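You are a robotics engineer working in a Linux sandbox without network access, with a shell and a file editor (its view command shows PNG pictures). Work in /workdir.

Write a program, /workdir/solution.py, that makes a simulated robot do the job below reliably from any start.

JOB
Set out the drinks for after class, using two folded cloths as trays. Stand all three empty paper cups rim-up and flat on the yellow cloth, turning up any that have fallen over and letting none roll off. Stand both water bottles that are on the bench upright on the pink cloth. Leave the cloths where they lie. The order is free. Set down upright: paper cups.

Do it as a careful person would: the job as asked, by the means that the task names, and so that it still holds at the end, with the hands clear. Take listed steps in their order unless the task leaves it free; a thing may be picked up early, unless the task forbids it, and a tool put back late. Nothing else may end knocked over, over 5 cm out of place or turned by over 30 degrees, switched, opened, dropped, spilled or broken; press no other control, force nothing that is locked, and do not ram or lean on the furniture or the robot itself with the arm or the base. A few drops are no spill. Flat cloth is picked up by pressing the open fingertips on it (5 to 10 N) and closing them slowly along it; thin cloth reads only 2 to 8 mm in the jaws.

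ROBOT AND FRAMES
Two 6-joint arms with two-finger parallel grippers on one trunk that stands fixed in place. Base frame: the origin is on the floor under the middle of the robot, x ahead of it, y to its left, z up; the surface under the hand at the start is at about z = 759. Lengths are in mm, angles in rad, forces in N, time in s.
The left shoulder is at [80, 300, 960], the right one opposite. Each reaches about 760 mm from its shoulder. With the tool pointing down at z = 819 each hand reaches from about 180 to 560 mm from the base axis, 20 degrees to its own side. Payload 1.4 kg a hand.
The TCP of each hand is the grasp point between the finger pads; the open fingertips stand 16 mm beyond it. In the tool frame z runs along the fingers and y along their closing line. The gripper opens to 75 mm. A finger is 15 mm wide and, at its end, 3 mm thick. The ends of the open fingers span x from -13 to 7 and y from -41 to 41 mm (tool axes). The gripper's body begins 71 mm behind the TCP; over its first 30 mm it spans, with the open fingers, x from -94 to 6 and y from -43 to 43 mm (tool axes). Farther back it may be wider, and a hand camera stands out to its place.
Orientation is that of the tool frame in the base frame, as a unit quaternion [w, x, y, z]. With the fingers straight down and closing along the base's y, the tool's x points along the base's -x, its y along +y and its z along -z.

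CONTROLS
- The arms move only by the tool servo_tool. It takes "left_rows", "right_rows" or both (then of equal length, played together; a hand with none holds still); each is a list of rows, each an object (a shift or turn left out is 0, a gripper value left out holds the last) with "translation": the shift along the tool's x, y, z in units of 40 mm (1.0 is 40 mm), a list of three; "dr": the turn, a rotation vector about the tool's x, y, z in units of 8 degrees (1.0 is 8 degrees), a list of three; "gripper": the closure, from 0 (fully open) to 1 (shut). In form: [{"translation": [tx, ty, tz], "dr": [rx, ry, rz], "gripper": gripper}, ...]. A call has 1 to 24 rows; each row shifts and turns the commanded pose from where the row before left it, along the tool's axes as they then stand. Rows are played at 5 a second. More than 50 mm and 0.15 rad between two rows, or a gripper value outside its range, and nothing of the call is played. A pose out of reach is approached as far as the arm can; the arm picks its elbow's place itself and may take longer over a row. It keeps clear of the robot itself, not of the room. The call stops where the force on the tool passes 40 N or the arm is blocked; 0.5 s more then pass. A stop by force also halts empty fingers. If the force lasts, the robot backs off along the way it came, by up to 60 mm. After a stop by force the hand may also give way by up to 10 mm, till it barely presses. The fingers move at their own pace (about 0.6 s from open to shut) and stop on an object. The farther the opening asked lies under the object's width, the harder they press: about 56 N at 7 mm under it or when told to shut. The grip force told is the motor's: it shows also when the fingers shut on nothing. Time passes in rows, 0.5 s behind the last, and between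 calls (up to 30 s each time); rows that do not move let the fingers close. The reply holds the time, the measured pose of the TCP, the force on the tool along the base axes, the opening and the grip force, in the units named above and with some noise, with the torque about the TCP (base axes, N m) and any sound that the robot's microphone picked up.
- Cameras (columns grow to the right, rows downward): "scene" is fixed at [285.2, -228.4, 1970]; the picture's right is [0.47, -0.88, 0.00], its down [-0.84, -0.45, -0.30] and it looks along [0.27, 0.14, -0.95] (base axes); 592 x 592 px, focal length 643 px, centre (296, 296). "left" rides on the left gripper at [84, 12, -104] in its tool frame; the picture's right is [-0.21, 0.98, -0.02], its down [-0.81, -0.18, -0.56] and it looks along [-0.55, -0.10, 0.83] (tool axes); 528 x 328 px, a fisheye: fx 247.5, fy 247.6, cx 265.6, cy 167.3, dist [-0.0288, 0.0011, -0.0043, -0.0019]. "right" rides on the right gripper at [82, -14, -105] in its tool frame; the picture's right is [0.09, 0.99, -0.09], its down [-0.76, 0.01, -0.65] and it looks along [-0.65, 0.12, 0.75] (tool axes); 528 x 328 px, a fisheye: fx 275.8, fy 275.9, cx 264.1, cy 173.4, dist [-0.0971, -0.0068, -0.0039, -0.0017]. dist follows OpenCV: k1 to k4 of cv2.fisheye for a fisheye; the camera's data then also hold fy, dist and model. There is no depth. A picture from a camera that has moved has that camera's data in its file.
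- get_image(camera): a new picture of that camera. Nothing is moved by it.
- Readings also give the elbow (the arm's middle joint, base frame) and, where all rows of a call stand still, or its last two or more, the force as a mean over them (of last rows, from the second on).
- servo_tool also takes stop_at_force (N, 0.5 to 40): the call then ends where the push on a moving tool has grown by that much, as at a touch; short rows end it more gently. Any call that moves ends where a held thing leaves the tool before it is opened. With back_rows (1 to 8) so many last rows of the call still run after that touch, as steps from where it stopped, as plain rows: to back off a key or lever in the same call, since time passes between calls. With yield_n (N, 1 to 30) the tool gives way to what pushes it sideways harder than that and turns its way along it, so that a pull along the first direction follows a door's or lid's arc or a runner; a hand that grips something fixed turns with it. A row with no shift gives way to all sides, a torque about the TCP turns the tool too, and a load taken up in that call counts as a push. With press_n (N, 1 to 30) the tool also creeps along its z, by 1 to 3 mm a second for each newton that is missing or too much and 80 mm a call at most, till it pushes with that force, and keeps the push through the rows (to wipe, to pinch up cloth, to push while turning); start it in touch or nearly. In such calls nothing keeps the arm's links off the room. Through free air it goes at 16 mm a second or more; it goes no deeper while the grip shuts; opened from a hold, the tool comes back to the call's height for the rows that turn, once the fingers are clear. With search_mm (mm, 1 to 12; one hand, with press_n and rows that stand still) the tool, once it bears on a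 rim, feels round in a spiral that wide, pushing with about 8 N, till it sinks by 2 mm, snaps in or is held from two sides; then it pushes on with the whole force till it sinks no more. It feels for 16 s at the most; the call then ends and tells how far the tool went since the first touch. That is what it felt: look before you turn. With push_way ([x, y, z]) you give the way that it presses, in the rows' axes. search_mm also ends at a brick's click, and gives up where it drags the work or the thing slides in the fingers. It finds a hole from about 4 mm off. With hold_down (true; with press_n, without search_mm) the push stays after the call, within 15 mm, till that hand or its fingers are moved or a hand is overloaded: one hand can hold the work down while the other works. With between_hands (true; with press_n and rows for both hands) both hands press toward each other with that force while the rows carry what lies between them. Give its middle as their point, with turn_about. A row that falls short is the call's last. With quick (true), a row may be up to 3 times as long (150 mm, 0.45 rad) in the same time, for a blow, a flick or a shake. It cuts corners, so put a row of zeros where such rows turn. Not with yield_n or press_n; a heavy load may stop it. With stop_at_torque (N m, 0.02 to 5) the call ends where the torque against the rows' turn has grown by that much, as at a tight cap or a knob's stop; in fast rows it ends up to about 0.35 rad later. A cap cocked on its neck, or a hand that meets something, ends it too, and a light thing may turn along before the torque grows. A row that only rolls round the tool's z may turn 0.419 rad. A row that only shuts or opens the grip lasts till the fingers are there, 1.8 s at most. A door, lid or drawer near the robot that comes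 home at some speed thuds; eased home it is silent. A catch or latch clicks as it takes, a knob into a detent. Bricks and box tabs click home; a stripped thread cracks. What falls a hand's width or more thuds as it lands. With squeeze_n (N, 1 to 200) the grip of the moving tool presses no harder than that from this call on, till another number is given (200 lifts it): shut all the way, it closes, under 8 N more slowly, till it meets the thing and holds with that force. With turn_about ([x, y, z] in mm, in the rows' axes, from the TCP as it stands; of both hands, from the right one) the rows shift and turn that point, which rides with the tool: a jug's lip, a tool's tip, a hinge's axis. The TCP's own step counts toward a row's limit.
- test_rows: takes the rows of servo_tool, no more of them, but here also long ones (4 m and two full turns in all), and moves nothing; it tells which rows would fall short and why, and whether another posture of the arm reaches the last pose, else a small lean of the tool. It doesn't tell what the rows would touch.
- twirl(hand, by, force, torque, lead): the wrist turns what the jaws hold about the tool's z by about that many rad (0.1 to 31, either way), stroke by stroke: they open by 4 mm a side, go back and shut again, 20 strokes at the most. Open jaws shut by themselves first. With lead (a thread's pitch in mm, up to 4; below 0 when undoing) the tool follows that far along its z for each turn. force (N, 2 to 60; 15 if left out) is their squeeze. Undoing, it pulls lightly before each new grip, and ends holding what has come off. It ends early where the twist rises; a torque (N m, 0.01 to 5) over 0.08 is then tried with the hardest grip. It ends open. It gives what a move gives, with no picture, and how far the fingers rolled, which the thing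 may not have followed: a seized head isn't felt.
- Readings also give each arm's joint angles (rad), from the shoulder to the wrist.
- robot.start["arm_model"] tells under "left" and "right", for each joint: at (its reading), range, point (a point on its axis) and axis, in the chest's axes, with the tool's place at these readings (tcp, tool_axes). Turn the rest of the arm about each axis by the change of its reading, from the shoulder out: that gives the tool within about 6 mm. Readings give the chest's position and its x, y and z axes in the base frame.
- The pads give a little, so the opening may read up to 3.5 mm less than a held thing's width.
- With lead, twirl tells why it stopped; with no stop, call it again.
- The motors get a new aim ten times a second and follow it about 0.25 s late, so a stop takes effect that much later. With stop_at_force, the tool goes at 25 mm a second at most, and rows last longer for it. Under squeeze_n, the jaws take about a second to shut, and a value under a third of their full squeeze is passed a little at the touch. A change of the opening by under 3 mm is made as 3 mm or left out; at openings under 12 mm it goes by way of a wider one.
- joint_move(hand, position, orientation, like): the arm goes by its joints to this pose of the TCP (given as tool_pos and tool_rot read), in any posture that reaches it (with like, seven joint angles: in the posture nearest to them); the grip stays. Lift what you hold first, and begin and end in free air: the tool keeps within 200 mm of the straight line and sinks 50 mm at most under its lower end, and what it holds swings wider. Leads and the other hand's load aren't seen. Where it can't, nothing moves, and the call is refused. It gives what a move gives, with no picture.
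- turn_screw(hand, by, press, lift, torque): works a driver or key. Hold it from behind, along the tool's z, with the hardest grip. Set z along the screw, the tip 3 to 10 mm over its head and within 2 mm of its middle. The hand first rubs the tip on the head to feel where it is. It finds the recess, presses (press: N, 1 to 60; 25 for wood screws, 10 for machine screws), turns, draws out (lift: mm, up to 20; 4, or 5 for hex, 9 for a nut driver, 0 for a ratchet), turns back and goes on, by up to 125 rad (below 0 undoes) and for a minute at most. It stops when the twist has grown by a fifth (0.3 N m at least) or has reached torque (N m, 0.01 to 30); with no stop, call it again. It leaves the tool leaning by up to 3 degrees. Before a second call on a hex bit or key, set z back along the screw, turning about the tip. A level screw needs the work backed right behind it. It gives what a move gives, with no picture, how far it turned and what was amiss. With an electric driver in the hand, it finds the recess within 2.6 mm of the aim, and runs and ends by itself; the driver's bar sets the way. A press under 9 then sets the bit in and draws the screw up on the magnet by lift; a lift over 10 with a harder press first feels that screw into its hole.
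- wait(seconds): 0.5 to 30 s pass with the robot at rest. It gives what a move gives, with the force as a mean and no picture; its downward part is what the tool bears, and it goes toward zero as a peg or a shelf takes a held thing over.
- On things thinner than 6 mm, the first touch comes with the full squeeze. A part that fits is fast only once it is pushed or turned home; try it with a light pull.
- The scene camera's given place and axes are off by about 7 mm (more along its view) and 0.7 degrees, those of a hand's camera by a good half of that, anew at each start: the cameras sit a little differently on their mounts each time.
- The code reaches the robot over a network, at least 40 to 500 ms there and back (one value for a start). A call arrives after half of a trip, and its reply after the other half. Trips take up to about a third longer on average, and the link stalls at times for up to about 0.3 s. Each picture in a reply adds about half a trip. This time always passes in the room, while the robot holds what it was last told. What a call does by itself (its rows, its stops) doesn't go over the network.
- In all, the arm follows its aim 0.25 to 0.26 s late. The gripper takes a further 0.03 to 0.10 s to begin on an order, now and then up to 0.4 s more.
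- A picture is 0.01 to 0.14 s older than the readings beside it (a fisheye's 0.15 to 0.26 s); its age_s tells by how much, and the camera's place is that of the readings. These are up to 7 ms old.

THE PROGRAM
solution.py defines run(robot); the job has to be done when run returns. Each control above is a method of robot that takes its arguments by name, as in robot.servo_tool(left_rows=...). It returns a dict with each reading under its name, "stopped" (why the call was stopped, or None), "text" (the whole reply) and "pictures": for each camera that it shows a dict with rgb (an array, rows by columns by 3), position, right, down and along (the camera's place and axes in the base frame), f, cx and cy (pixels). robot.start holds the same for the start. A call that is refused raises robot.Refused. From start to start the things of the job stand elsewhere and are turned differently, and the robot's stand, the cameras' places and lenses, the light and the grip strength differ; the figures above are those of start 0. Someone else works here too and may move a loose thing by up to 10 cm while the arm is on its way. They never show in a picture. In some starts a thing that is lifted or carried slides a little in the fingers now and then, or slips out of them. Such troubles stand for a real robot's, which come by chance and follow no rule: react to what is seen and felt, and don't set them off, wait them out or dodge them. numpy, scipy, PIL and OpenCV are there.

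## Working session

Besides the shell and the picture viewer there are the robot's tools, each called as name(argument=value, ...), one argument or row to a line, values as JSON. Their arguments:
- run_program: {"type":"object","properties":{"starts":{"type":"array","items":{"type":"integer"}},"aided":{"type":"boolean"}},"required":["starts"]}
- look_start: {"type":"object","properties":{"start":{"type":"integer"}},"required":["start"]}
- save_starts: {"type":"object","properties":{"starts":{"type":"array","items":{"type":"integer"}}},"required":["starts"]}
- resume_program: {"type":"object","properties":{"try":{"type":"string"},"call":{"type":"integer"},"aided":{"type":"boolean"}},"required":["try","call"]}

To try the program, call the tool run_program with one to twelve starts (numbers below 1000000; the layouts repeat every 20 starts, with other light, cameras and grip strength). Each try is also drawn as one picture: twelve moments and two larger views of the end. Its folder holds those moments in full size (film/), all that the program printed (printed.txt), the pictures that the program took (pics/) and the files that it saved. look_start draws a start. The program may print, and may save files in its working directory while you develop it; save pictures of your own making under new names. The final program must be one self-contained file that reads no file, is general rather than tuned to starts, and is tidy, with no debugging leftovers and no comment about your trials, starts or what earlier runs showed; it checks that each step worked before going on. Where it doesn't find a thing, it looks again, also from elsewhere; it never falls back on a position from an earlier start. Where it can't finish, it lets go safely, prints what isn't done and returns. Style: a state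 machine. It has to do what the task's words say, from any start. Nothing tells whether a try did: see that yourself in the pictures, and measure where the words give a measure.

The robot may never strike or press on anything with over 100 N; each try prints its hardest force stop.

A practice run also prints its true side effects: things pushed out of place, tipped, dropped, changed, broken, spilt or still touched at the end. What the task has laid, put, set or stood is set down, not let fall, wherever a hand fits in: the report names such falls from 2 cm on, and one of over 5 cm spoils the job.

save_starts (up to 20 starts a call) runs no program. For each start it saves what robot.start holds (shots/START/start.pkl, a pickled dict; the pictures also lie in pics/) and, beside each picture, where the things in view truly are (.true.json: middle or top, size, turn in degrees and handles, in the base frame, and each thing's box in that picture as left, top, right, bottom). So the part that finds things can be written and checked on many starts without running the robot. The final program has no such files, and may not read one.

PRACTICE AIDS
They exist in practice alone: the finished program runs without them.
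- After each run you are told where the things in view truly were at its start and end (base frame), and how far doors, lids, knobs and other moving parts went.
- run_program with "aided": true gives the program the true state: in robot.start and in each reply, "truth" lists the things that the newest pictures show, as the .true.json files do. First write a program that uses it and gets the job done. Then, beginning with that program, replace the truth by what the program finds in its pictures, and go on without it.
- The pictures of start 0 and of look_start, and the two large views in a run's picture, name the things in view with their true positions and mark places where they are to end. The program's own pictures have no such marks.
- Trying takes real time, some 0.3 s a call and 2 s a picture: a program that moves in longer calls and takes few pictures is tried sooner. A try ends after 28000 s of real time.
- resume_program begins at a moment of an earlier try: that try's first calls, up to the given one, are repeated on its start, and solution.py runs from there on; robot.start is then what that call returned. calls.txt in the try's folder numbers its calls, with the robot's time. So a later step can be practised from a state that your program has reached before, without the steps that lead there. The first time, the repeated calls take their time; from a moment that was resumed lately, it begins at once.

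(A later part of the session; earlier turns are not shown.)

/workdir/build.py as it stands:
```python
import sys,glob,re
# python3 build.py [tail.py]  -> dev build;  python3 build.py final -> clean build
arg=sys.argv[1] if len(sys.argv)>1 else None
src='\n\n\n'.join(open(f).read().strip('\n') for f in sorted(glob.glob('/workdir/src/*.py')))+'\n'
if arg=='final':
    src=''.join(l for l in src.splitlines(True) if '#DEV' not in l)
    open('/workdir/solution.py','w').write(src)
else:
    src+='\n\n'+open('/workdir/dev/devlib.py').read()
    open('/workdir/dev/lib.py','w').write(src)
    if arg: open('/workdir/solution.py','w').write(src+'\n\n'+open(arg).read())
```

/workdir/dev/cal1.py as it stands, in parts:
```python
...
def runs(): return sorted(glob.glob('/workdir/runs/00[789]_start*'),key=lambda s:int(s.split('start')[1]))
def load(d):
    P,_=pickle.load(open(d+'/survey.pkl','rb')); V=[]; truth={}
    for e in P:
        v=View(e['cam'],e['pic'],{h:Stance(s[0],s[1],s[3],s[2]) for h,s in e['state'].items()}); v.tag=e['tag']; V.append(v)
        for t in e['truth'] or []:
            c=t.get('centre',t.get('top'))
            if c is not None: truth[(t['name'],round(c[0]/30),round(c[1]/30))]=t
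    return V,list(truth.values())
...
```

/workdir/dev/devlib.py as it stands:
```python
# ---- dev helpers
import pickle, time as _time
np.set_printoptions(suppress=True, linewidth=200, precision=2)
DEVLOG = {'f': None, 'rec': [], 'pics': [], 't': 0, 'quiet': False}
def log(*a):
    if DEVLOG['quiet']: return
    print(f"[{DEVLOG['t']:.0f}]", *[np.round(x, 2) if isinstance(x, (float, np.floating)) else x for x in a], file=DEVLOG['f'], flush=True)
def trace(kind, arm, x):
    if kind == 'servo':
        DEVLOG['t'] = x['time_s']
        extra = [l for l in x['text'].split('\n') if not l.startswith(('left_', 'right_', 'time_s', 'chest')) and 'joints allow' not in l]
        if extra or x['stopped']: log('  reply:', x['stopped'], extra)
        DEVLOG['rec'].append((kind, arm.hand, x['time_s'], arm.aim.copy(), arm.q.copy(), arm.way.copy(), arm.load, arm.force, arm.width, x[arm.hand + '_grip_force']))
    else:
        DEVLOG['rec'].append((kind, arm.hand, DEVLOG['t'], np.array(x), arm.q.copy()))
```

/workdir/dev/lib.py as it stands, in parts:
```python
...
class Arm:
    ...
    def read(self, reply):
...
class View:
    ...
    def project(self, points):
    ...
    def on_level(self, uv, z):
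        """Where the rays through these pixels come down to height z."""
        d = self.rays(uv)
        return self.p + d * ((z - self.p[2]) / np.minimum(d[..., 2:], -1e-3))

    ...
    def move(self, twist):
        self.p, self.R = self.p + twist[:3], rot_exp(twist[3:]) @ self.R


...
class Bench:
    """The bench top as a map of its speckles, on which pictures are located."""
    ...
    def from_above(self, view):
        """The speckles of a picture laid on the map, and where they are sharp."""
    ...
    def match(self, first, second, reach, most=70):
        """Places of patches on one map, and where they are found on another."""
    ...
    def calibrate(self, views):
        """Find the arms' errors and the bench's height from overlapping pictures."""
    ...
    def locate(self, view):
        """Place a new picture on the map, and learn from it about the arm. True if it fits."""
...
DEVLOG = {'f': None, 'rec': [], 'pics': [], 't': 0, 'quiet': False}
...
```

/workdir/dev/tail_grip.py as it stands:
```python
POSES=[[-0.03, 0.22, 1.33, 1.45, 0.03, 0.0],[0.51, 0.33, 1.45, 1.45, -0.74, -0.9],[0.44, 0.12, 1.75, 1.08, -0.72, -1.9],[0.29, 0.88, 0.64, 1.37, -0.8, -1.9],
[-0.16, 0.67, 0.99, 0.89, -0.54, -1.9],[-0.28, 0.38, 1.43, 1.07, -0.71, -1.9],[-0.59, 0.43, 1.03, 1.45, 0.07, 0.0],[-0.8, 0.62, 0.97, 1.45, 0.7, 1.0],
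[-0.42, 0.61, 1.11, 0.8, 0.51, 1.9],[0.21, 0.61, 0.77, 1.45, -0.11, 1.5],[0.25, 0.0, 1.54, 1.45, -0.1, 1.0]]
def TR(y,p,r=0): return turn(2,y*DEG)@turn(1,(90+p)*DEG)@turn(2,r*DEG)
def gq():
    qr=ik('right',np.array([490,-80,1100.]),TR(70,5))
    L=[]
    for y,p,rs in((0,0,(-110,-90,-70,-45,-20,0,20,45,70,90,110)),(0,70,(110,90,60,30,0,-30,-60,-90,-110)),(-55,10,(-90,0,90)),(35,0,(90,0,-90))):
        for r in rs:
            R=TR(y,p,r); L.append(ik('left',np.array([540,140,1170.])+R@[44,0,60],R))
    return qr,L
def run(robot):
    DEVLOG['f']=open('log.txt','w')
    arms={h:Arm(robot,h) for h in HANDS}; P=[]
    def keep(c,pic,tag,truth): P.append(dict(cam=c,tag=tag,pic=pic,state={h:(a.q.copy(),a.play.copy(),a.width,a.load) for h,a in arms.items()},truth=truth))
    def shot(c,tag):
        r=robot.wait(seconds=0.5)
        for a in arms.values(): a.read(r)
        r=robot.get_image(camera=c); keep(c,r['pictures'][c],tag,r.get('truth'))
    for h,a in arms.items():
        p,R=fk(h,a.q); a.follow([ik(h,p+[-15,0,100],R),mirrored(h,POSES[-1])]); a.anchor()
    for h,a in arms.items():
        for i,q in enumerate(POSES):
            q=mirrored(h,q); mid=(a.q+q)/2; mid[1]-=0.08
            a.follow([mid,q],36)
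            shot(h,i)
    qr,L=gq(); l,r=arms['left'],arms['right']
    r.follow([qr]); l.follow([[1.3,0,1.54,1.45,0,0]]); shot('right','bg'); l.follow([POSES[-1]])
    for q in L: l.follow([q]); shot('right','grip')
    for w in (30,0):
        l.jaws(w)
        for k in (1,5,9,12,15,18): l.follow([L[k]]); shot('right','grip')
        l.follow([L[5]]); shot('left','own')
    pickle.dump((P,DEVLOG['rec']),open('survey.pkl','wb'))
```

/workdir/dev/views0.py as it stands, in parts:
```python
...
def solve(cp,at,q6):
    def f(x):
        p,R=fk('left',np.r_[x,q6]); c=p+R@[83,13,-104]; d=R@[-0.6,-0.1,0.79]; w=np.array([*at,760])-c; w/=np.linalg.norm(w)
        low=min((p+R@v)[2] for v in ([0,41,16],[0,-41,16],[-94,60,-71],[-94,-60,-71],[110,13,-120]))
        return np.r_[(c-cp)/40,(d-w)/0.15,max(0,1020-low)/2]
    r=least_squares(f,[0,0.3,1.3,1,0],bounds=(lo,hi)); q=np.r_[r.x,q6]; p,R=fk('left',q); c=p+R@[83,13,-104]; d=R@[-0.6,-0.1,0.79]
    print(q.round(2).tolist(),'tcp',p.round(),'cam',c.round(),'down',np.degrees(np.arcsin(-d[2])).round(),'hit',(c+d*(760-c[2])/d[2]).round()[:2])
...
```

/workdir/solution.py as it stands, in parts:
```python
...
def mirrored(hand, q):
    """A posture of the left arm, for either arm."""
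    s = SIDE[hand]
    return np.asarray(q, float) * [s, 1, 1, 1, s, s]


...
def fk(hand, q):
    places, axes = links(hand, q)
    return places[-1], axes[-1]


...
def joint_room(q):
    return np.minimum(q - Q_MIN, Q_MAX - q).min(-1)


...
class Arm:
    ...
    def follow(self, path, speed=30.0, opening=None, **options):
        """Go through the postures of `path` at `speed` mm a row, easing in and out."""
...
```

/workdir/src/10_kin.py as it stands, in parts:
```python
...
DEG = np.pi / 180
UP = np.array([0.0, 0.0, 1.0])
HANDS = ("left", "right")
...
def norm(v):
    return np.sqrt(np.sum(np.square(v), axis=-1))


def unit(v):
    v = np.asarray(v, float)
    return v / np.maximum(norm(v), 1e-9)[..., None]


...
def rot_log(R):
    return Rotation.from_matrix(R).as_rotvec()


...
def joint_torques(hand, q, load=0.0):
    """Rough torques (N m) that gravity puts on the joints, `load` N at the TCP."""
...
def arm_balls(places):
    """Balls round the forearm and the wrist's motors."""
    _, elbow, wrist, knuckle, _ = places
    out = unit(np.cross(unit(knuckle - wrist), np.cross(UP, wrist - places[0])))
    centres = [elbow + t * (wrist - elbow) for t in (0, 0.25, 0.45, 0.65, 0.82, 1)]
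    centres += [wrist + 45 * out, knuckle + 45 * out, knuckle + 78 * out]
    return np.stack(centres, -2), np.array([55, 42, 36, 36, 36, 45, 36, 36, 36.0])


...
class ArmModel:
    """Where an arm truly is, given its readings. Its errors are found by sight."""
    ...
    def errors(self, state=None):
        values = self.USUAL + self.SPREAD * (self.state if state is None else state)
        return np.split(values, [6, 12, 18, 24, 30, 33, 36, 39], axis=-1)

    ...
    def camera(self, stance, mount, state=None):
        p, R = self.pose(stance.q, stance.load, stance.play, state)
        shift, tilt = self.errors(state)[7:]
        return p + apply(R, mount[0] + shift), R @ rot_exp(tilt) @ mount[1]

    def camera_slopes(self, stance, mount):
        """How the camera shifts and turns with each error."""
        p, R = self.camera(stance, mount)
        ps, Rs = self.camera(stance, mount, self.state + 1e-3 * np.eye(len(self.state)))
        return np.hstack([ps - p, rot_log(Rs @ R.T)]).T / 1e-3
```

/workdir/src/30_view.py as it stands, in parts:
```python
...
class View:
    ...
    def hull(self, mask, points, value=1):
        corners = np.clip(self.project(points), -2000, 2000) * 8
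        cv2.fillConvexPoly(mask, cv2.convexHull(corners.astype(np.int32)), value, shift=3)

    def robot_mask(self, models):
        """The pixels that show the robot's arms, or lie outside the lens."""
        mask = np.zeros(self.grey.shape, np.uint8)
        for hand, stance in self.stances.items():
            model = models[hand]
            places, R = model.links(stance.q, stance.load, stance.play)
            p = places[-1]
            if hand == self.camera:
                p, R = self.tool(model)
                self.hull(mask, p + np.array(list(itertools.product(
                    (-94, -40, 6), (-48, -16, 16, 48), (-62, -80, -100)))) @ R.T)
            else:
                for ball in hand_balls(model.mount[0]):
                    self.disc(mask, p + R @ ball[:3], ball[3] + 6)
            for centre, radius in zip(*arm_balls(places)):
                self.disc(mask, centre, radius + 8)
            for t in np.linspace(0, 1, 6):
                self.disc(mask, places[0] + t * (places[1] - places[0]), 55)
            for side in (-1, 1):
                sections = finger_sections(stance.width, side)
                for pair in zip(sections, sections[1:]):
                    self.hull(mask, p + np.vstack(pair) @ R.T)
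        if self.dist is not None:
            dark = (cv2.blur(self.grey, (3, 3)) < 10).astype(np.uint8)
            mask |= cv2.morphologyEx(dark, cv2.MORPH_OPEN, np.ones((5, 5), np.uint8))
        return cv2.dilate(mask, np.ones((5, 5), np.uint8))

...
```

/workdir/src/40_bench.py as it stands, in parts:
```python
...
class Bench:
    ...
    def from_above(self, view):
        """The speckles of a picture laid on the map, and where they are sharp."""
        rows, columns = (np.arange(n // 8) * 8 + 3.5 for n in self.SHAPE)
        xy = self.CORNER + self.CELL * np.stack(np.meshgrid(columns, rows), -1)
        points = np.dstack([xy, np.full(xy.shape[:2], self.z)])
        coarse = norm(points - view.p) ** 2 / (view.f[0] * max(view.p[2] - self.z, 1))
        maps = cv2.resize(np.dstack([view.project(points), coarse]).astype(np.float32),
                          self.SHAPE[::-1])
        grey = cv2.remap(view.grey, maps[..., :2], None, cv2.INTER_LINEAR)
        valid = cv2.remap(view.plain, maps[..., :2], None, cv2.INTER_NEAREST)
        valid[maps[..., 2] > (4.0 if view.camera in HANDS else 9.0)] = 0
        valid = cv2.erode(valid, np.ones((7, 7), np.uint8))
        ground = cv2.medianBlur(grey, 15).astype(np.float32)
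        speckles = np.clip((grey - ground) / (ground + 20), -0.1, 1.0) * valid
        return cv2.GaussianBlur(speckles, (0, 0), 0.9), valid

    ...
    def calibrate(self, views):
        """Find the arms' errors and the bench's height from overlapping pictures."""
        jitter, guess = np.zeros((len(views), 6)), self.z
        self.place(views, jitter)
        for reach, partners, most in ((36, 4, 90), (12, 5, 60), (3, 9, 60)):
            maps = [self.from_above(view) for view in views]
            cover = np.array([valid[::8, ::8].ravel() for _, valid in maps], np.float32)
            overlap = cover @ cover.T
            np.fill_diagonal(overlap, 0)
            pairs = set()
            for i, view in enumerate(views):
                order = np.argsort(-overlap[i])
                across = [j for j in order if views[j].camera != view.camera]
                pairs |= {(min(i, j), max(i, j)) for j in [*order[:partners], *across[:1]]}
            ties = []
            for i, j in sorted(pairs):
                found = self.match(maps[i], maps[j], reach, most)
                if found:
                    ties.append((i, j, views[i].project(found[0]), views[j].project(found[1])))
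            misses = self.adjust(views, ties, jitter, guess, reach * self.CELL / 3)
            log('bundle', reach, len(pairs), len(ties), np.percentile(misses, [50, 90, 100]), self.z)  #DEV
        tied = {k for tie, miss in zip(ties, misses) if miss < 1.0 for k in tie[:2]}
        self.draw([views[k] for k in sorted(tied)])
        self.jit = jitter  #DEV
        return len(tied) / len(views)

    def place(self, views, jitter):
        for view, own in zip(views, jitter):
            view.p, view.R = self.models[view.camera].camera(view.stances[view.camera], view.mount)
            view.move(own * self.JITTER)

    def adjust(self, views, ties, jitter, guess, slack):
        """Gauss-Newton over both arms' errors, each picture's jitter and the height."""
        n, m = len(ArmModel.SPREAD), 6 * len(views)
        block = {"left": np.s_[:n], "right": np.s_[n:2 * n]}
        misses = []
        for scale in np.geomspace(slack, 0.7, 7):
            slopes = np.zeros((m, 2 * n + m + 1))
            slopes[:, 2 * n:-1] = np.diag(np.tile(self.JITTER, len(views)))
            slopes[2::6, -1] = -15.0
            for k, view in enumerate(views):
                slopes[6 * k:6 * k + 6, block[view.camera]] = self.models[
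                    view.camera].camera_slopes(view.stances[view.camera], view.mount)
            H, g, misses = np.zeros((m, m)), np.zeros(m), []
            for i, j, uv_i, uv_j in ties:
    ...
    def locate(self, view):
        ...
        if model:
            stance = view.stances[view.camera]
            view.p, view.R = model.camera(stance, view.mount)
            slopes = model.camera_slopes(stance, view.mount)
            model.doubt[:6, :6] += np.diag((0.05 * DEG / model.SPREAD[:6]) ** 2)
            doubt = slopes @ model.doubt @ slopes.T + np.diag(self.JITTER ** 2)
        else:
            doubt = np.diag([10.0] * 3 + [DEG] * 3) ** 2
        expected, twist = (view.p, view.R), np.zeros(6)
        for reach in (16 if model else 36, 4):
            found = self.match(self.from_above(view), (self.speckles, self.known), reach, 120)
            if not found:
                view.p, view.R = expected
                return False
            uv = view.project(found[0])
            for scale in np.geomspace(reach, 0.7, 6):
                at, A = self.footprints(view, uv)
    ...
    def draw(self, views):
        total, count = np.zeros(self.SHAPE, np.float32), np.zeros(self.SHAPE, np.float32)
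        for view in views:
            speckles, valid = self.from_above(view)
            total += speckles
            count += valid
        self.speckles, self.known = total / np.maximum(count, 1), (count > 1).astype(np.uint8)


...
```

View /workdir/my/a.png

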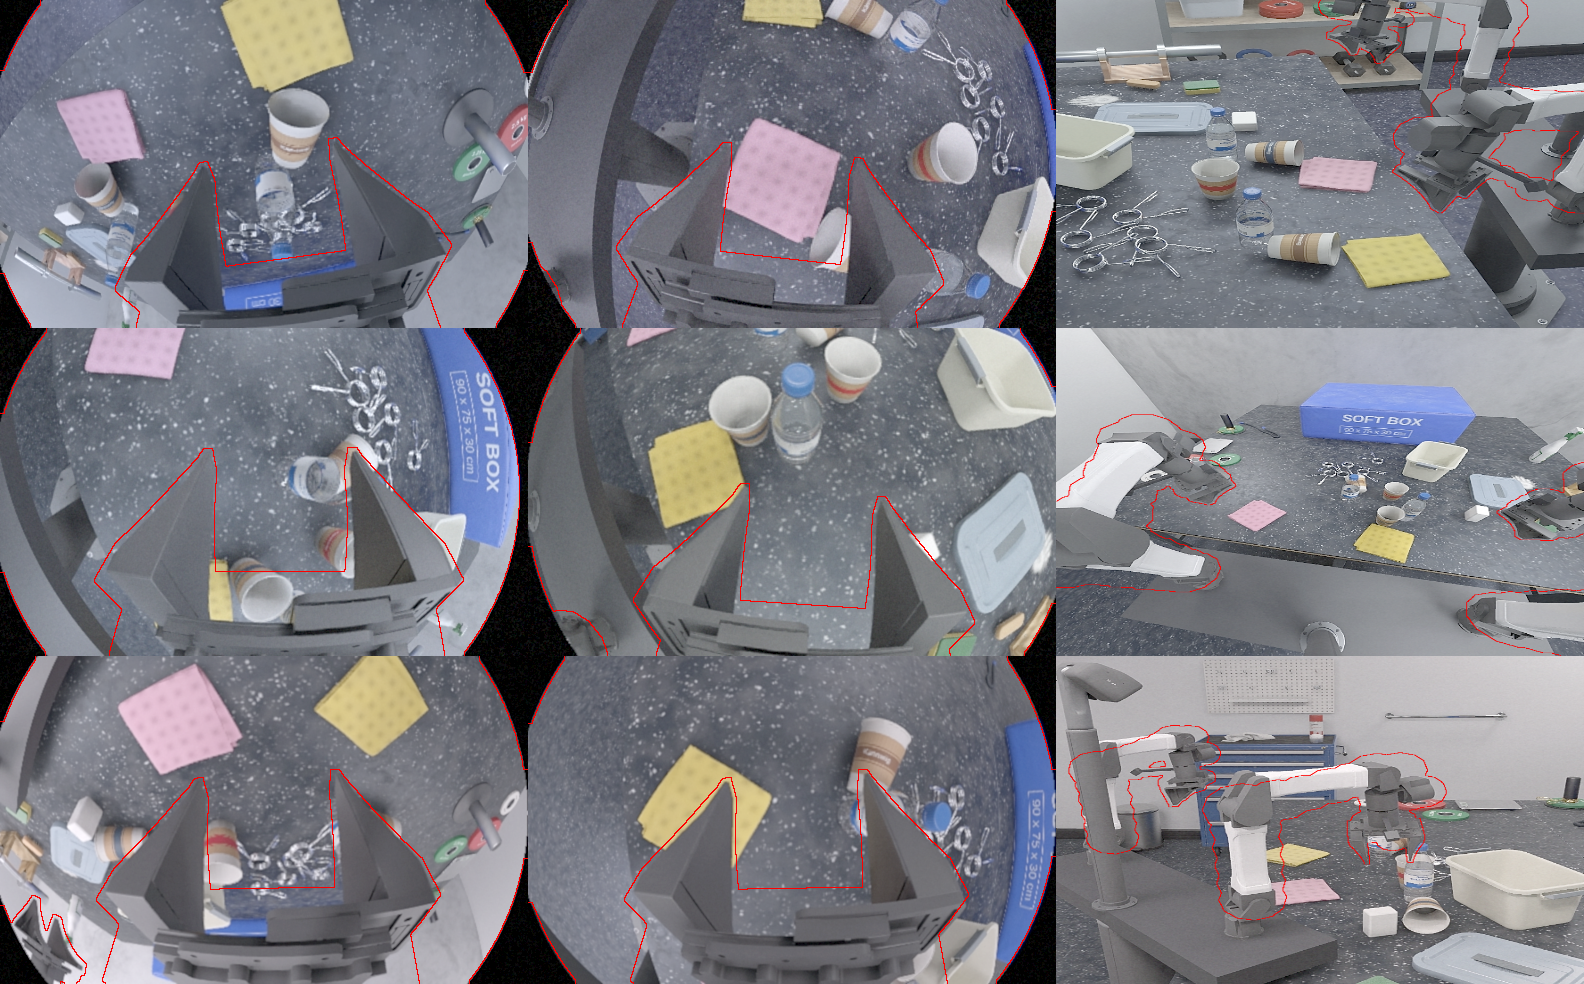

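```bash
cd /workdir && python3 - <<'E'
import sys; sys.path.insert(0,'dev')
from cal1 import *
T=[]
for d in ('runs/007_start38','runs/008_start1','runs/008_start7'):
    M,B,V,t=pickle.load(open(d+'/cal.pkl','rb'))
    S=[v for v in V if v.camera in HANDS and v.tag not in (10,'near')]
    print(d)
    for v,j in zip(S,B.jit):
        if np.abs(j).max()>1.8:
            # express in joint space
            m=M[v.camera]; sl=m.camera_slopes(v.stances[v.camera],v.mount)[:,:6]/m.SPREAD[:6]*DEG
            print(' ',v.camera,v.tag,j*B.JITTER/[1,1,1,DEG,DEG,DEG],'as joints',np.linalg.solve(sl,j*B.JITTER))
    im=cv2.cvtColor(np.clip(B.speckles*500+60*B.known,0,255).astype(np.uint8),cv2.COLOR_GRAY2BGR)
    for v in ([v for v in S if v.tag==3]+[v for v in V if v.tag=='near'][3:4]):
        f=B.match(B.from_above(v),(B.speckles,B.known),4,400)
        for a,b in zip(*f):
            u=(a[:2]-B.CORNER)/B.CELL; w=u+(b-a)[:2]*15
            cv2.line(im,tuple(u.astype(int).tolist()),tuple(w.astype(int).tolist()),(0,0,255) if v.tag==3 else (0,255,0),2)
    T.append(im)
cv2.imwrite('my/a.png',np.hstack(T))
E
```

```text
runs/007_start38
  left 1 [ 0.71 -0.6   0.34 -0.15 -0.14 -0.06] as joints [-0.17  0.07 -0.1  -0.08 -0.22 -0.11]
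  left 2 [ 0.43 -0.53 -0.59  0.04 -0.09 -0.14] as joints [-0.11  0.1   0.04 -0.22 -0.01  0.03]
  left 3 [-1.43  1.56 -0.05  0.23  0.4   0.32] as joints [ 0.25 -0.62  0.92 -0.01  0.36 -0.02]
  left 7 [-0.1   0.36  0.03  0.13 -0.03 -0.03] as joints [ 0.03 -0.15  0.31 -0.14  0.11  0.08]
  left 9 [-0.38  0.73  0.37  0.03  0.1   0.06] as joints [ 0.1   0.12 -0.28  0.26  0.04  0.05]
  left 11 [ 0.77  0.04 -0.28  0.02 -0.12  0.17] as joints [-0.    0.15 -0.11 -0.17 -0.01 -0.17]
runs/008_start1
  left 3 [ 0.84  0.09 -1.54  0.09 -0.07  0.17] as joints [-0.01 -0.1   0.55 -0.69  0.12 -0.22]
  left 9 [-0.32  0.05  0.46 -0.03 -0.19 -0.03] as joints [ 0.03 -0.23  0.28 -0.22 -0.08  0.03]
runs/008_start7
  left 0 [-0.42  0.3   0.73  0.06 -0.15 -0.1 ] as joints [-0.   -0.13 -0.08  0.06  0.06  0.11]
  left 9 [ 0.2   0.14  0.06  0.24 -0.03 -0.05] as joints [-0.02 -0.11  0.31 -0.27  0.21  0.1 ]
  left 11 [ 0.09  0.06 -0.42 -0.11  0.06  0.24] as joints [ 0.08  0.13 -0.06 -0.01 -0.07 -0.17]
  right 1 [ 0.29  0.36  0.23  0.17 -0.06 -0.01] as joints [ 0.09 -0.01  0.04 -0.08  0.19  0.11]
  right 2 [ 0.34 -0.27 -0.01 -0.08 -0.13  0.21] as joints [-0.04  0.25 -0.27  0.1   0.02 -0.34]
  right 3 [-0.83 -0.22 -0.18 -0.16  0.21 -0.15] as joints [-0.08 -0.51  0.84 -0.22 -0.23  0.05]
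  right 8 [-0.62  0.05  0.89  0.06  0.27 -0.08] as joints [ 0.05 -0.   -0.36  0.69  0.07  0.22]
  right 11 [ 0.25  0.05 -0.01 -0.08 -0.14 -0.04] as joints [ 0.03 -0.02  0.01 -0.15 -0.04  0.06]
```

View /workdir/my/a.png

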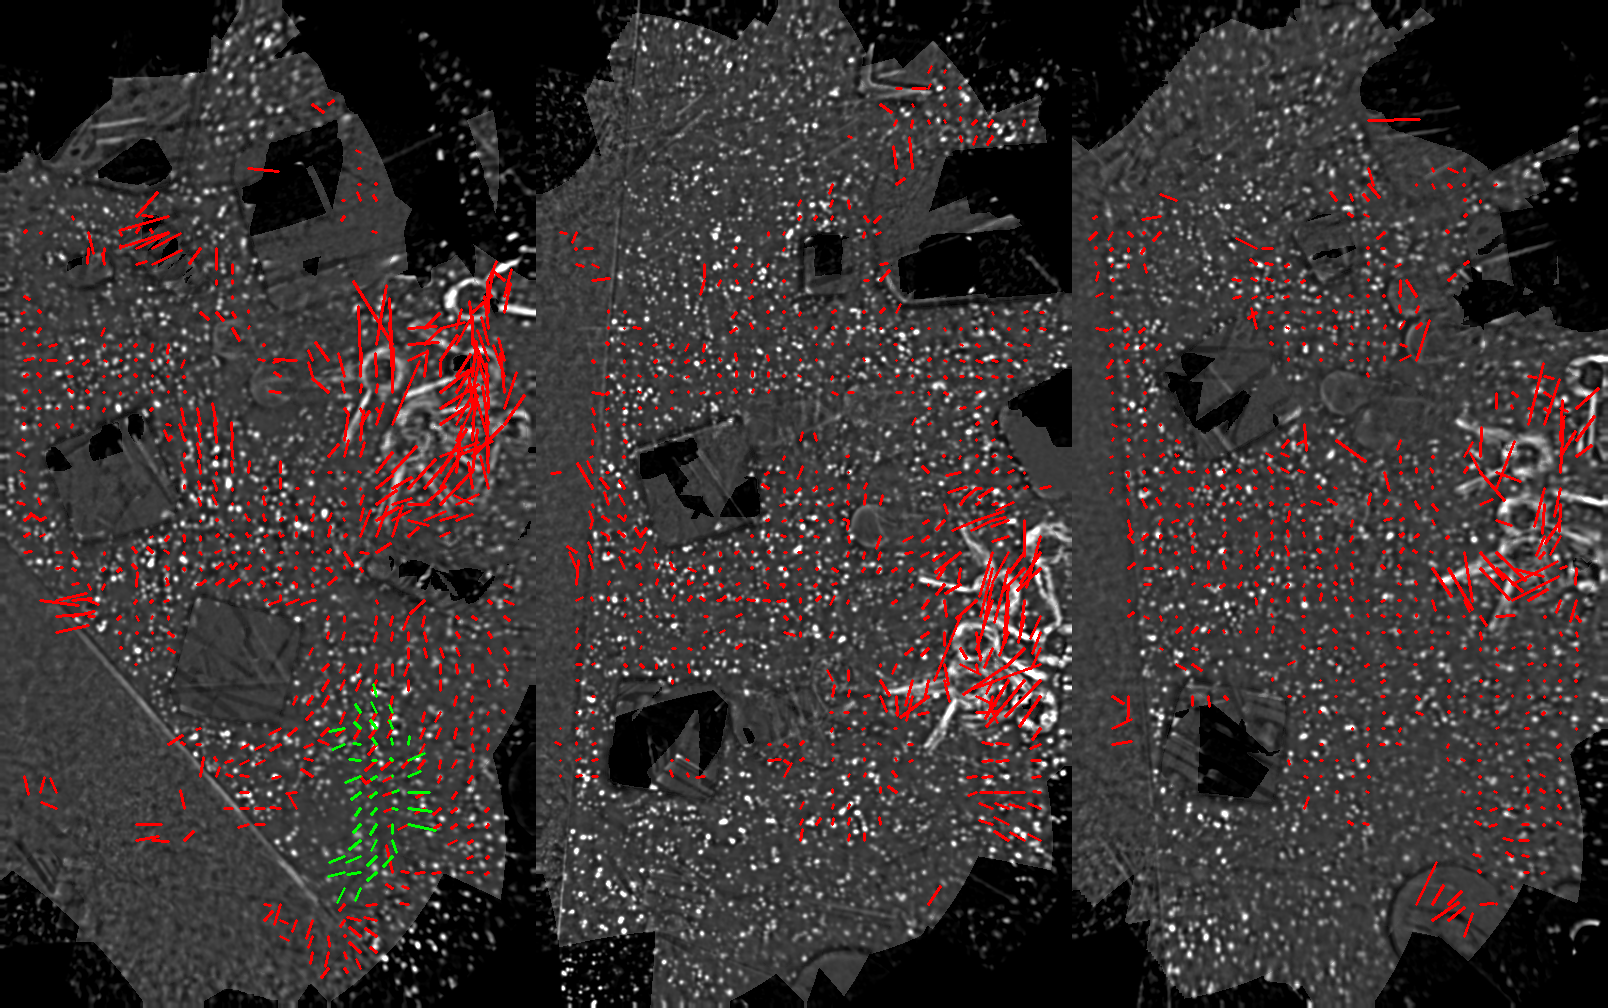

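```bash
cd /workdir && python3 - <<'E'
s=open('src/40_bench.py').read()
s=s.replace('''        speckles = np.clip((grey - ground) / (ground + 20), -0.1, 1.0) * valid
        return cv2.GaussianBlur(speckles, (0, 0), 0.9), valid''','''        speckles = np.clip((grey - ground) / (ground + 20), -0.1, 0.8)
        _, blob, stats, _ = cv2.connectedComponentsWithStats((speckles > 0.35).astype(np.uint8))
        too_long = stats[:, 2:4].max(1) > 13
        too_long[0] = False
        valid[cv2.dilate(too_long[blob].astype(np.uint8), np.ones((13, 13), np.uint8)) > 0] = 0
        return cv2.GaussianBlur(speckles * valid, (0, 0), 0.9), valid''')
s=s.replace('''        self.place(views, jitter)
        for reach, partners''','''        self.place(views, jitter)
        for reach, partners''')
s=s.replace('''            maps = [self.from_above(view) for view in views]
''','''            for view in views:
                view.hide_robot(self.models)
            maps = [self.from_above(view) for view in views]
''')
s=s.replace("cv2.remap(view.plain, maps","cv2.remap(view.plain & view.clear, maps")
s=s.replace('''        expected, twist = ''','''        view.hide_robot(self.models)
        expected, twist = ''')
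s=s.replace("np.geomspace(slack, 0.7, 7)","np.geomspace(slack, 0.8, 7)")
open('src/40_bench.py','w').write(s)
s=open('src/30_view.py').read()
s=s.replace('''    def robot_mask(self, models):
        """The pixels that show the robot's arms, or lie outside the lens."""''','''    def hide_robot(self, models):
        """Mark as clear the pixels that show neither the arms nor the lens's black corners."""''')
s=s.replace("        return cv2.dilate(mask, np.ones((5, 5), np.uint8))","        self.clear = 1 - cv2.dilate(mask, np.ones((5, 5), np.uint8))")
s=s.replace('''                self.hull(mask, p + np.array(list(itertools.product(
                    (-94, -40, 6), (-48, -16, 16, 48), (-62, -80, -100)))) @ R.T)''','''                for y in (-48, -24, 0, 24):
                    palm = itertools.product((-90, -40, 6), (y, y + 24), (-68, -100))
                    self.hull(mask, p + np.array(list(palm)) @ R.T)''')
open('src/30_view.py','w').write(s)
s=open('src/10_kin.py').read()
s=s.replace('''    _, elbow, wrist, knuckle, _ = places
    out = unit(np.cross(unit(knuckle - wrist), np.cross(UP, wrist - places[0])))
    centres = [elbow + t * (wrist - elbow) for t in (0, 0.25, 0.45, 0.65, 0.82, 1)]
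    centres += [wrist + 45 * out, knuckle + 45 * out, knuckle + 78 * out]
    return np.stack(centres, -2), np.array([55, 42, 36, 36, 36, 45, 36, 36, 36.0])''','''    shoulder, elbow, wrist, knuckle, _ = places
    across = unit(np.cross(UP, wrist - shoulder))
    bend = elbow + 0.06 * (wrist - elbow) + 0.23 * np.cross(wrist - elbow, across)
    out = np.cross(unit(knuckle - wrist), across)
    centres = [elbow] + [bend + t * (wrist - bend) for t in (0.1, 0.3, 0.47, 0.64, 0.8, 1)]
    centres += [wrist + 45 * out, knuckle + 45 * out, knuckle + 78 * out]
    return np.stack(centres, -2), np.array([50, 45, 34, 34, 34, 36, 46, 36, 36, 38.0])''')
open('src/10_kin.py','w').write(s)
E
python3 build.py && python3 dev/cal1.py | grep -v scene
```

```text
007_start0 8.3s 1.0 z 761.6 [758.0] jit 2.8
[0]    locate left 80 0.14 [0.5  0.39 1.58] [-0.05  0.04  0.04]
[0]    locate left 72 0.12 [ 0.33  0.23 -0.09] [-0.06  0.02 -0.03]
[0]    locate left 64 0.11 [-0.02 -1.11  0.34] [-0.03  0.02 -0.16]
[0]    locate left 48 0.14 [-2.23  1.17 -1.04] [0.05 0.17 0.1 ]
[0]    locate left 120 0.16 [ 1.04 -0.95  0.57] [-0.01 -0.18 -0.15]
[0]    locate left 120 0.13 [ 0.17  0.2  -0.2 ] [ 0.05 -0.05  0.12]
[0]    locate left 120 0.16 [ 0.04 -0.47  0.54] [-0.    0.07  0.08]
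[0]    locate left 120 0.14 [ 0.34  0.08 -0.24] [ 0.14 -0.07  0.05]
[0]    locate left 109 0.14 [-2.81  0.81 -0.77] [0.13 0.36 0.06]
[0]    locate left 112 0.14 [-2.02  0.9  -1.  ] [0.07 0.09 0.07]
008_start1 8.5s 1.0 z 761.6 [761.0] jit 4.7
008_start2 8.5s 1.0 z 758.4 [756.0] jit 1.3
009_start3 8.7s 1.0 z 770.6 [769.0] jit 1.2
008_start4 8.3s 1.0 z 768.7 [768.0] jit 1.9
008_start5 8.3s 1.0 z 753.6 [753.0] jit 1.8
008_start6 8.6s 1.0 z 763.3 [760.0] jit 3.5
008_start7 9.1s 1.0 z 762.7 [759.0] jit 4.0
008_start8 8.6s 1.0 z 761.3 [758.0] jit 1.6
008_start9 8.6s 1.0 z 754.2 [753.0] jit 1.5
009_start10 8.7s 1.0 z 772.1 [770.0] jit 1.6
008_start11 8.5s 1.0 z 753.9 [751.0] jit 2.2
009_start12 8.4s 1.0 z 760.8 [757.0] jit 1.3
008_start13 8.5s 1.0 z 770.8 [769.0] jit 1.5
008_start14 8.7s 1.0 z 756.3 [755.0] jit 1.4
008_start15 8.6s 1.0 z 761.9 [759.0] jit 2.4
009_start16 8.6s 1.0 z 765.3 [763.0] jit 1.9
009_start17 8.5s 1.0 z 759.4 [757.0] jit 1.8
009_start19 8.3s 1.0 z 770.2 [767.0] jit 2.1
007_start38 8.2s 1.0 z 764.2 [761.0] jit 6.1
[0]    locate left 50 0.13 [ 1.37 -2.38  1.12] [-0.17 -0.07 -0.36]
[0]    locate left 40 0.18 [-2.11  1.89 -0.43] [-0.03  0.07  0.23]
[0]    locate left 37 0.1 [-0.21 -0.9   0.03] [-0.04  0.08 -0.14]
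[0]    locate left 36 0.66 [-4.03  3.69 -1.72] [-0.11  0.32  0.45]
[0]    locate left 82 0.23 [ 4.35 -3.82  1.49] [-0.06 -0.48 -0.62]
[0]    locate left 69 0.14 [ 2.23 -0.22  0.97] [ 0.14 -0.24  0.1 ]
[0]    locate left 63 0.17 [-0.31 -0.1   0.49] [0.01 0.25 0.15]
[0]    locate left 46 0.15 [0.45 0.22 0.15] [ 0.18 -0.13 -0.11]
[0]    locate left 83 0.24 [-5.49  4.11 -1.31] [0.11 0.81 0.49]
[0]    locate left 87 0.23 [-2.44  1.82 -1.07] [-0.05  0.12  0.12]
```

```bash
cd /workdir && cat > dev/cal2.py <<'E'
import sys; sys.path.insert(0,'dev')
from cal1 import *
DEVLOG['quiet']=True
d=[d for d in runs() if d.endswith('start'+sys.argv[1])][0]; hand=sys.argv[2]
V,truth=load(d); Bench.JITTER=Bench.JITTER*6
M={h:ArmModel(h,[v for v in V if v.camera==h][0].mount) for h in HANDS}; B=Bench(M,759.)
S=[v for v in V if v.camera in HANDS and v.tag not in (10,'near')]
B.calibrate(S); st=M[hand].state.copy()
for v in V:
    if v.tag=='near': B.locate(v)
m=M[hand]; m.state=st
print([np.round(e/DEG,2) for e in m.errors()[:5]])
for v in V:
    if v.camera!=hand or v.tag==10: continue
    s=v.stances[hand]; p,R=m.camera(s,v.mount); tw=np.r_[v.p-p,rot_log(v.R@R.T)]
    sl=m.camera_slopes(s,v.mount)[:,:6]/m.SPREAD[:6]*DEG; W=np.array([1,1,1,300,300,300])
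    f=B.match(B.from_above(v),(B.speckles,B.known),4,400)
    uv=v.project(f[0]); f0,c0,k0,p0,R0=v.f.copy(),v.c.copy(),v.dist.copy(),v.p,v.R
    def res(x):
        v.f=f0*(1+x[6]/100); v.c=c0+x[7:9]; v.dist=k0+[x[9]/100,0,0,0]; v.p,v.R=p0,R0; v.move(x[:6]/W)
        return np.r_[(v.on_level(uv,B.z)-f[1])[:,:2].ravel()/0.3,x/5]
    r=least_squares(res,np.zeros(10),loss='soft_l1'); res(np.zeros(10))
    print(str(v.tag).ljust(5),tw[:3],tw[3:]/DEG,'dq',np.linalg.solve(sl.T*W**2@sl+.5*np.eye(6),sl.T*W**2@tw),'tau',joint_torques(hand,s.q)[1:5],s.play.round(1),'res %.2f'%np.median(norm(f[0]-f[1])),r.x[6:])
E
python3 dev/cal2.py 38 left;python3 dev/cal2.py 1 left
```

```text
[array([ 0.94,  0.65, -0.58,  4.36,  0.47,  1.42]), array([0.  , 0.04, 0.08, 0.18, 0.39, 0.4 ]), array([0., 0., 0., 0., 0., 0.]), array([-0.17, -0.04, -0.03,  0.01, -0.04,  0.03]), array([0.  , 0.  , 0.  , 0.12, 0.05, 0.  ])]
start [ 0.69 -0.72  0.39] [ 0.02 -0.1  -0.08] dq [-0.14  0.04 -0.21  0.06  0.01 -0.06] tau [8.11 4.5  0.02 0.  ] [0. 0. 0. 0. 0. 0.] res 0.18 [ 0.12 -0.19  0.36  0.03]
0     [ 1.19 -0.17  0.7 ] [ 0.01 -0.   -0.11] dq [-0.07  0.28 -0.49  0.2   0.    0.04] tau [ 6.51  4.76  0.25 -0.02] [-1.  1. -1. -1.  1. -1.] res 0.19 [ 0.12  0.04  0.07 -0.08]
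1     [ 2.17 -1.36  0.89] [-0.07 -0.03 -0.1 ] dq [-0.39  0.23 -0.47  0.   -0.13 -0.37] tau [ 7.11  4.53 -0.13  0.42] [ 1.  1.  1.  1. -1. -1.] res 0.18 [-0.18 -0.06 -0.12  0.3 ]
2     [ 1.24 -2.03 -0.08] [ 0.07 -0.07 -0.11] dq [-0.4   0.03 -0.02 -0.33  0.06 -0.36] tau [5.84 4.94 0.28 0.41] [-1. -1.  1. -1.  1. -1.] res 0.11 [-0.44  0.26  0.03  0.28]
3     [-4.4   3.27 -0.88] [-0.08  0.29  0.46] dq [ 0.55 -1.07  1.92 -0.26  0.04  0.36] tau [10.99  4.86  0.37  0.44] [-1.  1. -1.  1. -1. -1.] res 0.13 [-2.21 -0.48  0.23  1.35]
4     [-1.   -0.98  0.31] [-0.01 -0.09 -0.08] dq [-0.13 -0.18  0.23 -0.14  0.02 -0.03] tau [10.48  5.48  0.86  0.27] [-1.  -0.2 -1.   0.2  0.2  0.2] res 0.17 [-0.28 -0.6   0.56  0.28]
5     [-0.21 -0.56 -0.69] [ 0.07  0.08 -0.07] dq [-0.08  0.04  0.07 -0.01  0.05 -0.  ] tau [8.03 5.04 0.37 0.4 ] [-1. -1.  1.  1. -1.  1.] res 0.12 [-0.88  0.08 -0.04  0.6 ]
6     [ 0.27  0.49 -0.15] [ 0.01  0.04 -0.05] dq [ 0.07 -0.    0.06 -0.02 -0.03  0.12] tau [ 8.16  4.75  0.38 -0.04] [-1.  1. -1.  1.  1.  1.] res 0.16 [ 0.26  0.85  0.05 -0.12]
7     [ 0.41  0.99 -0.08] [ 0.07 -0.09 -0.08] dq [ 0.12 -0.2   0.36 -0.33  0.1   0.24] tau [ 9.45  4.71  0.16 -0.4 ] [-1.  1. -1. -1.  1.  1.] res 0.14 [-0.03 -0.75 -0.19  0.07]
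8     [ 0.3  -0.43  0.31] [ 0.05 -0.1  -0.1 ] dq [-0.02  0.03 -0.05 -0.12  0.03  0.13] tau [10.16  5.55  0.91 -0.25] [ 1.  -1.  -1.   0.6 -1.  -1. ] res 0.15 [ 1.31 -0.97  0.36 -0.74]
9     [-1.43  0.94 -0.27] [-0.05  0.09  0.11] dq [ 0.17 -0.2   0.33 -0.01 -0.05  0.04] tau [9.38 4.75 0.51 0.07] [ 1.  1. -1.  1. -1. -1.] res 0.18 [-0.02  0.62  0.14  0.  ]
11    [ 1.27  0.05 -0.68] [-0.03 -0.09  0.12] dq [-0.02  0.23 -0.1  -0.21 -0.04 -0.14] tau [4.76 4.74 0.25 0.06] [ 1.  1. -1.  1. -1.  1.] res 0.29 [ 0.22  0.02  0.13 -0.11]
near  [ 1.7  -2.22  2.27] [-0.09 -0.02 -0.26] dq [-0.27  0.04 -0.59  0.52 -0.05 -0.08] tau [12.08  5.93  1.41  0.  ] [ 1.  1. -1. -1.  1. -1.] res 0.09 [-0.09  0.03 -0.27  0.  ]
near  [-2.07 -0.02  1.11] [-0.11  0.06  0.08] dq [ 0.08 -0.5   0.7  -0.07 -0.05 -0.08] tau [13.01  5.91  1.41  0.  ] [ 1.   1.  -0.2  1.   1.  -1. ] res 0.13 [-0.13  1.29 -1.76  0.01]
near  [-0.28 -0.9   1.53] [-0.11  0.06 -0.13] dq [-0.07 -0.19 -0.01  0.28 -0.1  -0.05] tau [12.64  5.98  1.47 -0.02] [ 1.  1. -1. -1.  1. -1.] res 0.11 [-0.43  0.34 -0.8   0.01]
near  [-6.94  3.87 -0.52] [-0.21  0.28  0.26] dq [ 0.54 -1.26  2.53 -0.79 -0.3   0.  ] tau [13.6   6.02  1.47 -0.02] [ 1.   1.  -1.   1.  -1.  -0.2] res 0.13 [-0.2   1.38 -0.15  0.23]
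near  [ 2.   -3.25  1.39] [-0.08 -0.07 -0.19] dq [-0.48  0.02 -0.34  0.27  0.05 -0.3 ] tau [9.93 5.51 0.94 0.03] [-1.  1.  1. -1. -1.  1.] res 0.12 [ -1.15 -14.93  -2.23  -1.04]
near  [ 2.03 -2.3   1.49] [-0.11 -0.11 -0.04] dq [-0.32  0.02 -0.41  0.29  0.01 -0.31] tau [10.6   5.31  0.93  0.03] [-0.2  0.2 -1.   1.   0.6  1. ] res 0.15 [-0.38  0.92 -1.03 -0.43]
near  [ 1.84 -1.55  1.88] [-0.04  0.06  0.08] dq [-0.29  0.16 -0.63  0.52 -0.01 -0.36] tau [8.84 4.77 0.14 0.01] [ 1.  1.  1. -1.  1.  1.] res 0.11 [-0.34 -2.45 -1.39 -0.08]
near  [ 2.02 -1.24  1.45] [ 0.02 -0.13 -0.07] dq [-0.3   0.03 -0.45  0.29 -0.05 -0.22] tau [9.11 4.53 0.14 0.01] [-0.6  0.2 -1.   1.  -0.2 -1. ] res 0.13 [-0.35 -3.21 -1.81 -0.16]
near  [-7.23  2.72 -0.97] [-0.14  0.41  0.35] dq [ 0.55 -1.3   2.4  -0.47 -0.14  0.12] tau [11.89  5.74  1.24  0.  ] [-1.  1.  1. -1.  1. -1.] res 0.13 [-0.14  2.63  0.81  0.15]
near  [-7.87  3.07 -1.44] [-0.16  0.36  0.47] dq [ 0.59 -1.43  2.82 -0.77 -0.11  0.05] tau [12.53  5.85  1.24  0.01] [-0.2 -0.2 -1.   1.   1.   1. ] res 0.11 [0.05 2.25 0.68 0.12]
[array([-0.52, -0.13,  0.13, -3.76, -0.54,  1.91]), array([0.  , 0.06, 0.09, 0.17, 0.4 , 0.4 ]), array([0., 0., 0., 0., 0., 0.]), array([-0.17, -0.03, -0.03, -0.  , -0.04,  0.  ]), array([0.  , 0.  , 0.  , 0.11, 0.05, 0.  ])]
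start [-0.49 -0.6   0.79] [-0.15 -0.08 -0.07] dq [-0.   -0.21  0.08  0.17 -0.16  0.05] tau [ 8.11  4.54  0.02 -0.01] [0. 0. 0. 0. 0. 0.] res 0.12 [ 0.13 -0.03  0.41 -0.05]
0     [0.57 0.26 0.27] [ 0.01 -0.04 -0.04] dq [ 0.03  0.11 -0.2   0.05 -0.    0.07] tau [ 6.49  4.74  0.23 -0.02] [-1.  1. -1.  1.  1. -1.] res 0.20 [ 0.33  0.94 -0.46 -0.2 ]
1     [-0.03 -0.3   0.45] [-0.1   0.04 -0.08] dq [-0.07  0.01 -0.06  0.14 -0.07  0.02] tau [ 7.14  4.53 -0.13  0.42] [ 1.   1.   1.  -0.2 -1.  -1. ] res 0.15 [-0.2   0.12  0.46  0.16]
2     [-0.65 -0.97  0.8 ] [-0.02 -0.11 -0.05] dq [-0.11 -0.22  0.1  -0.04 -0.05 -0.09] tau [5.91 4.95 0.29 0.41] [-1. -1.  1. -1.  1. -1.] res 0.13 [-0.94 -0.13  0.09  0.47]
3     [ 1.69  0.4  -3.21] [0.01 0.14 0.14] dq [ 0.    0.31  0.13 -0.39  0.09 -0.13] tau [11.03  4.82  0.35  0.44] [-1.  1. -1.  1. -1. -1.] res 0.19 [-1.1  -0.21  0.14  0.58]
4     [-0.52  0.2  -0.12] [ 0.07  0.01 -0.03] dq [ 0.02 -0.1   0.14  0.03  0.03  0.1 ] tau [10.45  5.48  0.87  0.27] [-1. -1.  1. -1.  1. -1.] res 0.20 [-0.26  0.01  0.58  0.13]
5     [-0.47  0.22  0.6 ] [-0.    0.06 -0.01] dq [ 0.01 -0.1   0.01  0.15 -0.02  0.01] tau [8.07 5.05 0.38 0.4 ] [-1. -1.  1.  1. -1.  1.] res 0.15 [-0.88  0.31 -0.54  0.35]
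6     [-0.14  0.25 -0.92] [-0.03 -0.09  0.06] dq [ 0.03 -0.17  0.4  -0.32  0.03 -0.02] tau [ 8.16  4.76  0.37 -0.04] [-1.  1. -1.  1.  1.  1.] res 0.14 [ 0.27  0.56 -0.35 -0.09]
7     [0.37 0.42 0.39] [0.08 0.02 0.04] dq [ 0.08  0.02 -0.08  0.09  0.04  0.07] tau [ 9.42  4.69  0.15 -0.4 ] [-1.  1. -1.  1.  1.  1.] res 0.12 [ 0.9   0.11 -0.05 -0.5 ]
8     [-0.59  0.08  0.45] [ 0.09 -0.02 -0.07] dq [-0.01 -0.18  0.22 -0.07  0.03  0.1 ] tau [10.16  5.53  0.89 -0.25] [ 1.  1.  1. -1. -1.  1.] res 0.11 [ 0.45  0.17  0.27 -0.22]
9     [-0.86 -0.12 -0.02] [-0.06 -0.33 -0.06] dq [ 0.03 -0.42  0.62 -0.46 -0.16  0.01] tau [9.39 4.72 0.5  0.07] [ 1.  1. -1.  1. -1. -1.] res 0.18 [ 0.31 -0.12  0.38 -0.14]
11    [ 0.81 -0.04  0.37] [-0.07 -0.13  0.07] dq [-0.01  0.15 -0.27 -0.   -0.08 -0.1 ] tau [4.75 4.75 0.25 0.06] [ 1.  1. -1.  1. -1.  1.] res 0.14 [ 0.35  1.05 -0.7  -0.17]
```

```bash
cd /workdir && python3 - <<'E'
s=open('dev/tail_grip.py').read()
a=s.index('def TR'); b=s.index('def run'); c=s.index('    qr,L=gq()')
s=s[:a]+'''def sweep():
    L=[]
    for yaw,pitch,es in((-0.3,60,(1.3,1.1,1.0,.9,.8,.72,.65,.58,.52,.46)),(0.05,25,(.46,.54,.62,.7,.8,.95,1.2,1.6))):
        for e in es:
            sh=np.pi/2-(0.5 if pitch>50 else 0.38)-(e-.24)*0.49
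            L.append([yaw,sh,e,np.pi/2+pitch*DEG-sh-e,0,0])
    return np.array(L)
'''+s[b:c]+'''    for h,a in arms.items():
        for q in sweep(): a.follow([mirrored(h,q)]); shot(h,'near')
        a.follow([mirrored(h,POSES[-1])])
    pickle.dump((P,DEVLOG['rec']),open('survey.pkl','wb'))
'''
open('dev/tail_sweep.py','w').write(s)
E
python3 build.py dev/tail_sweep.py && python3 -c "
from solution import *
L=sweep(); print(np.c_[fk('left',L)[0],joint_room(L)].T)"
```

```text
[[ 530.39  550.52  559.1   566.68  573.22  577.71  581.08  583.93  585.95  587.59  754.77  752.26  749.    744.99  738.91  727.65  703.27  650.59]
 [ 154.49  148.27  145.61  143.27  141.24  139.85  138.81  137.93  137.3   136.8   334.77  334.64  334.48  334.28  333.97  333.41  332.19  329.55]
 [ 944.57  955.68  960.42  964.6   968.21  970.69  972.54  974.1   975.2   976.08 1009.09 1008.15 1006.92 1005.4  1003.08  998.77  989.43  969.32]
 [   0.71    0.61    0.54    0.44    0.34    0.26    0.19    0.12    0.06    0.      0.      0.08    0.16    0.24    0.34    0.49    0.74    1.14]]
```

```bash
cd /workdir && sed -i 's/(0.5 if pitch>50 else 0.38)/(0.62 if pitch>50 else 0.42)/' dev/tail_sweep.py && python3 build.py dev/tail_sweep.py
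```

```text
(no output)
```

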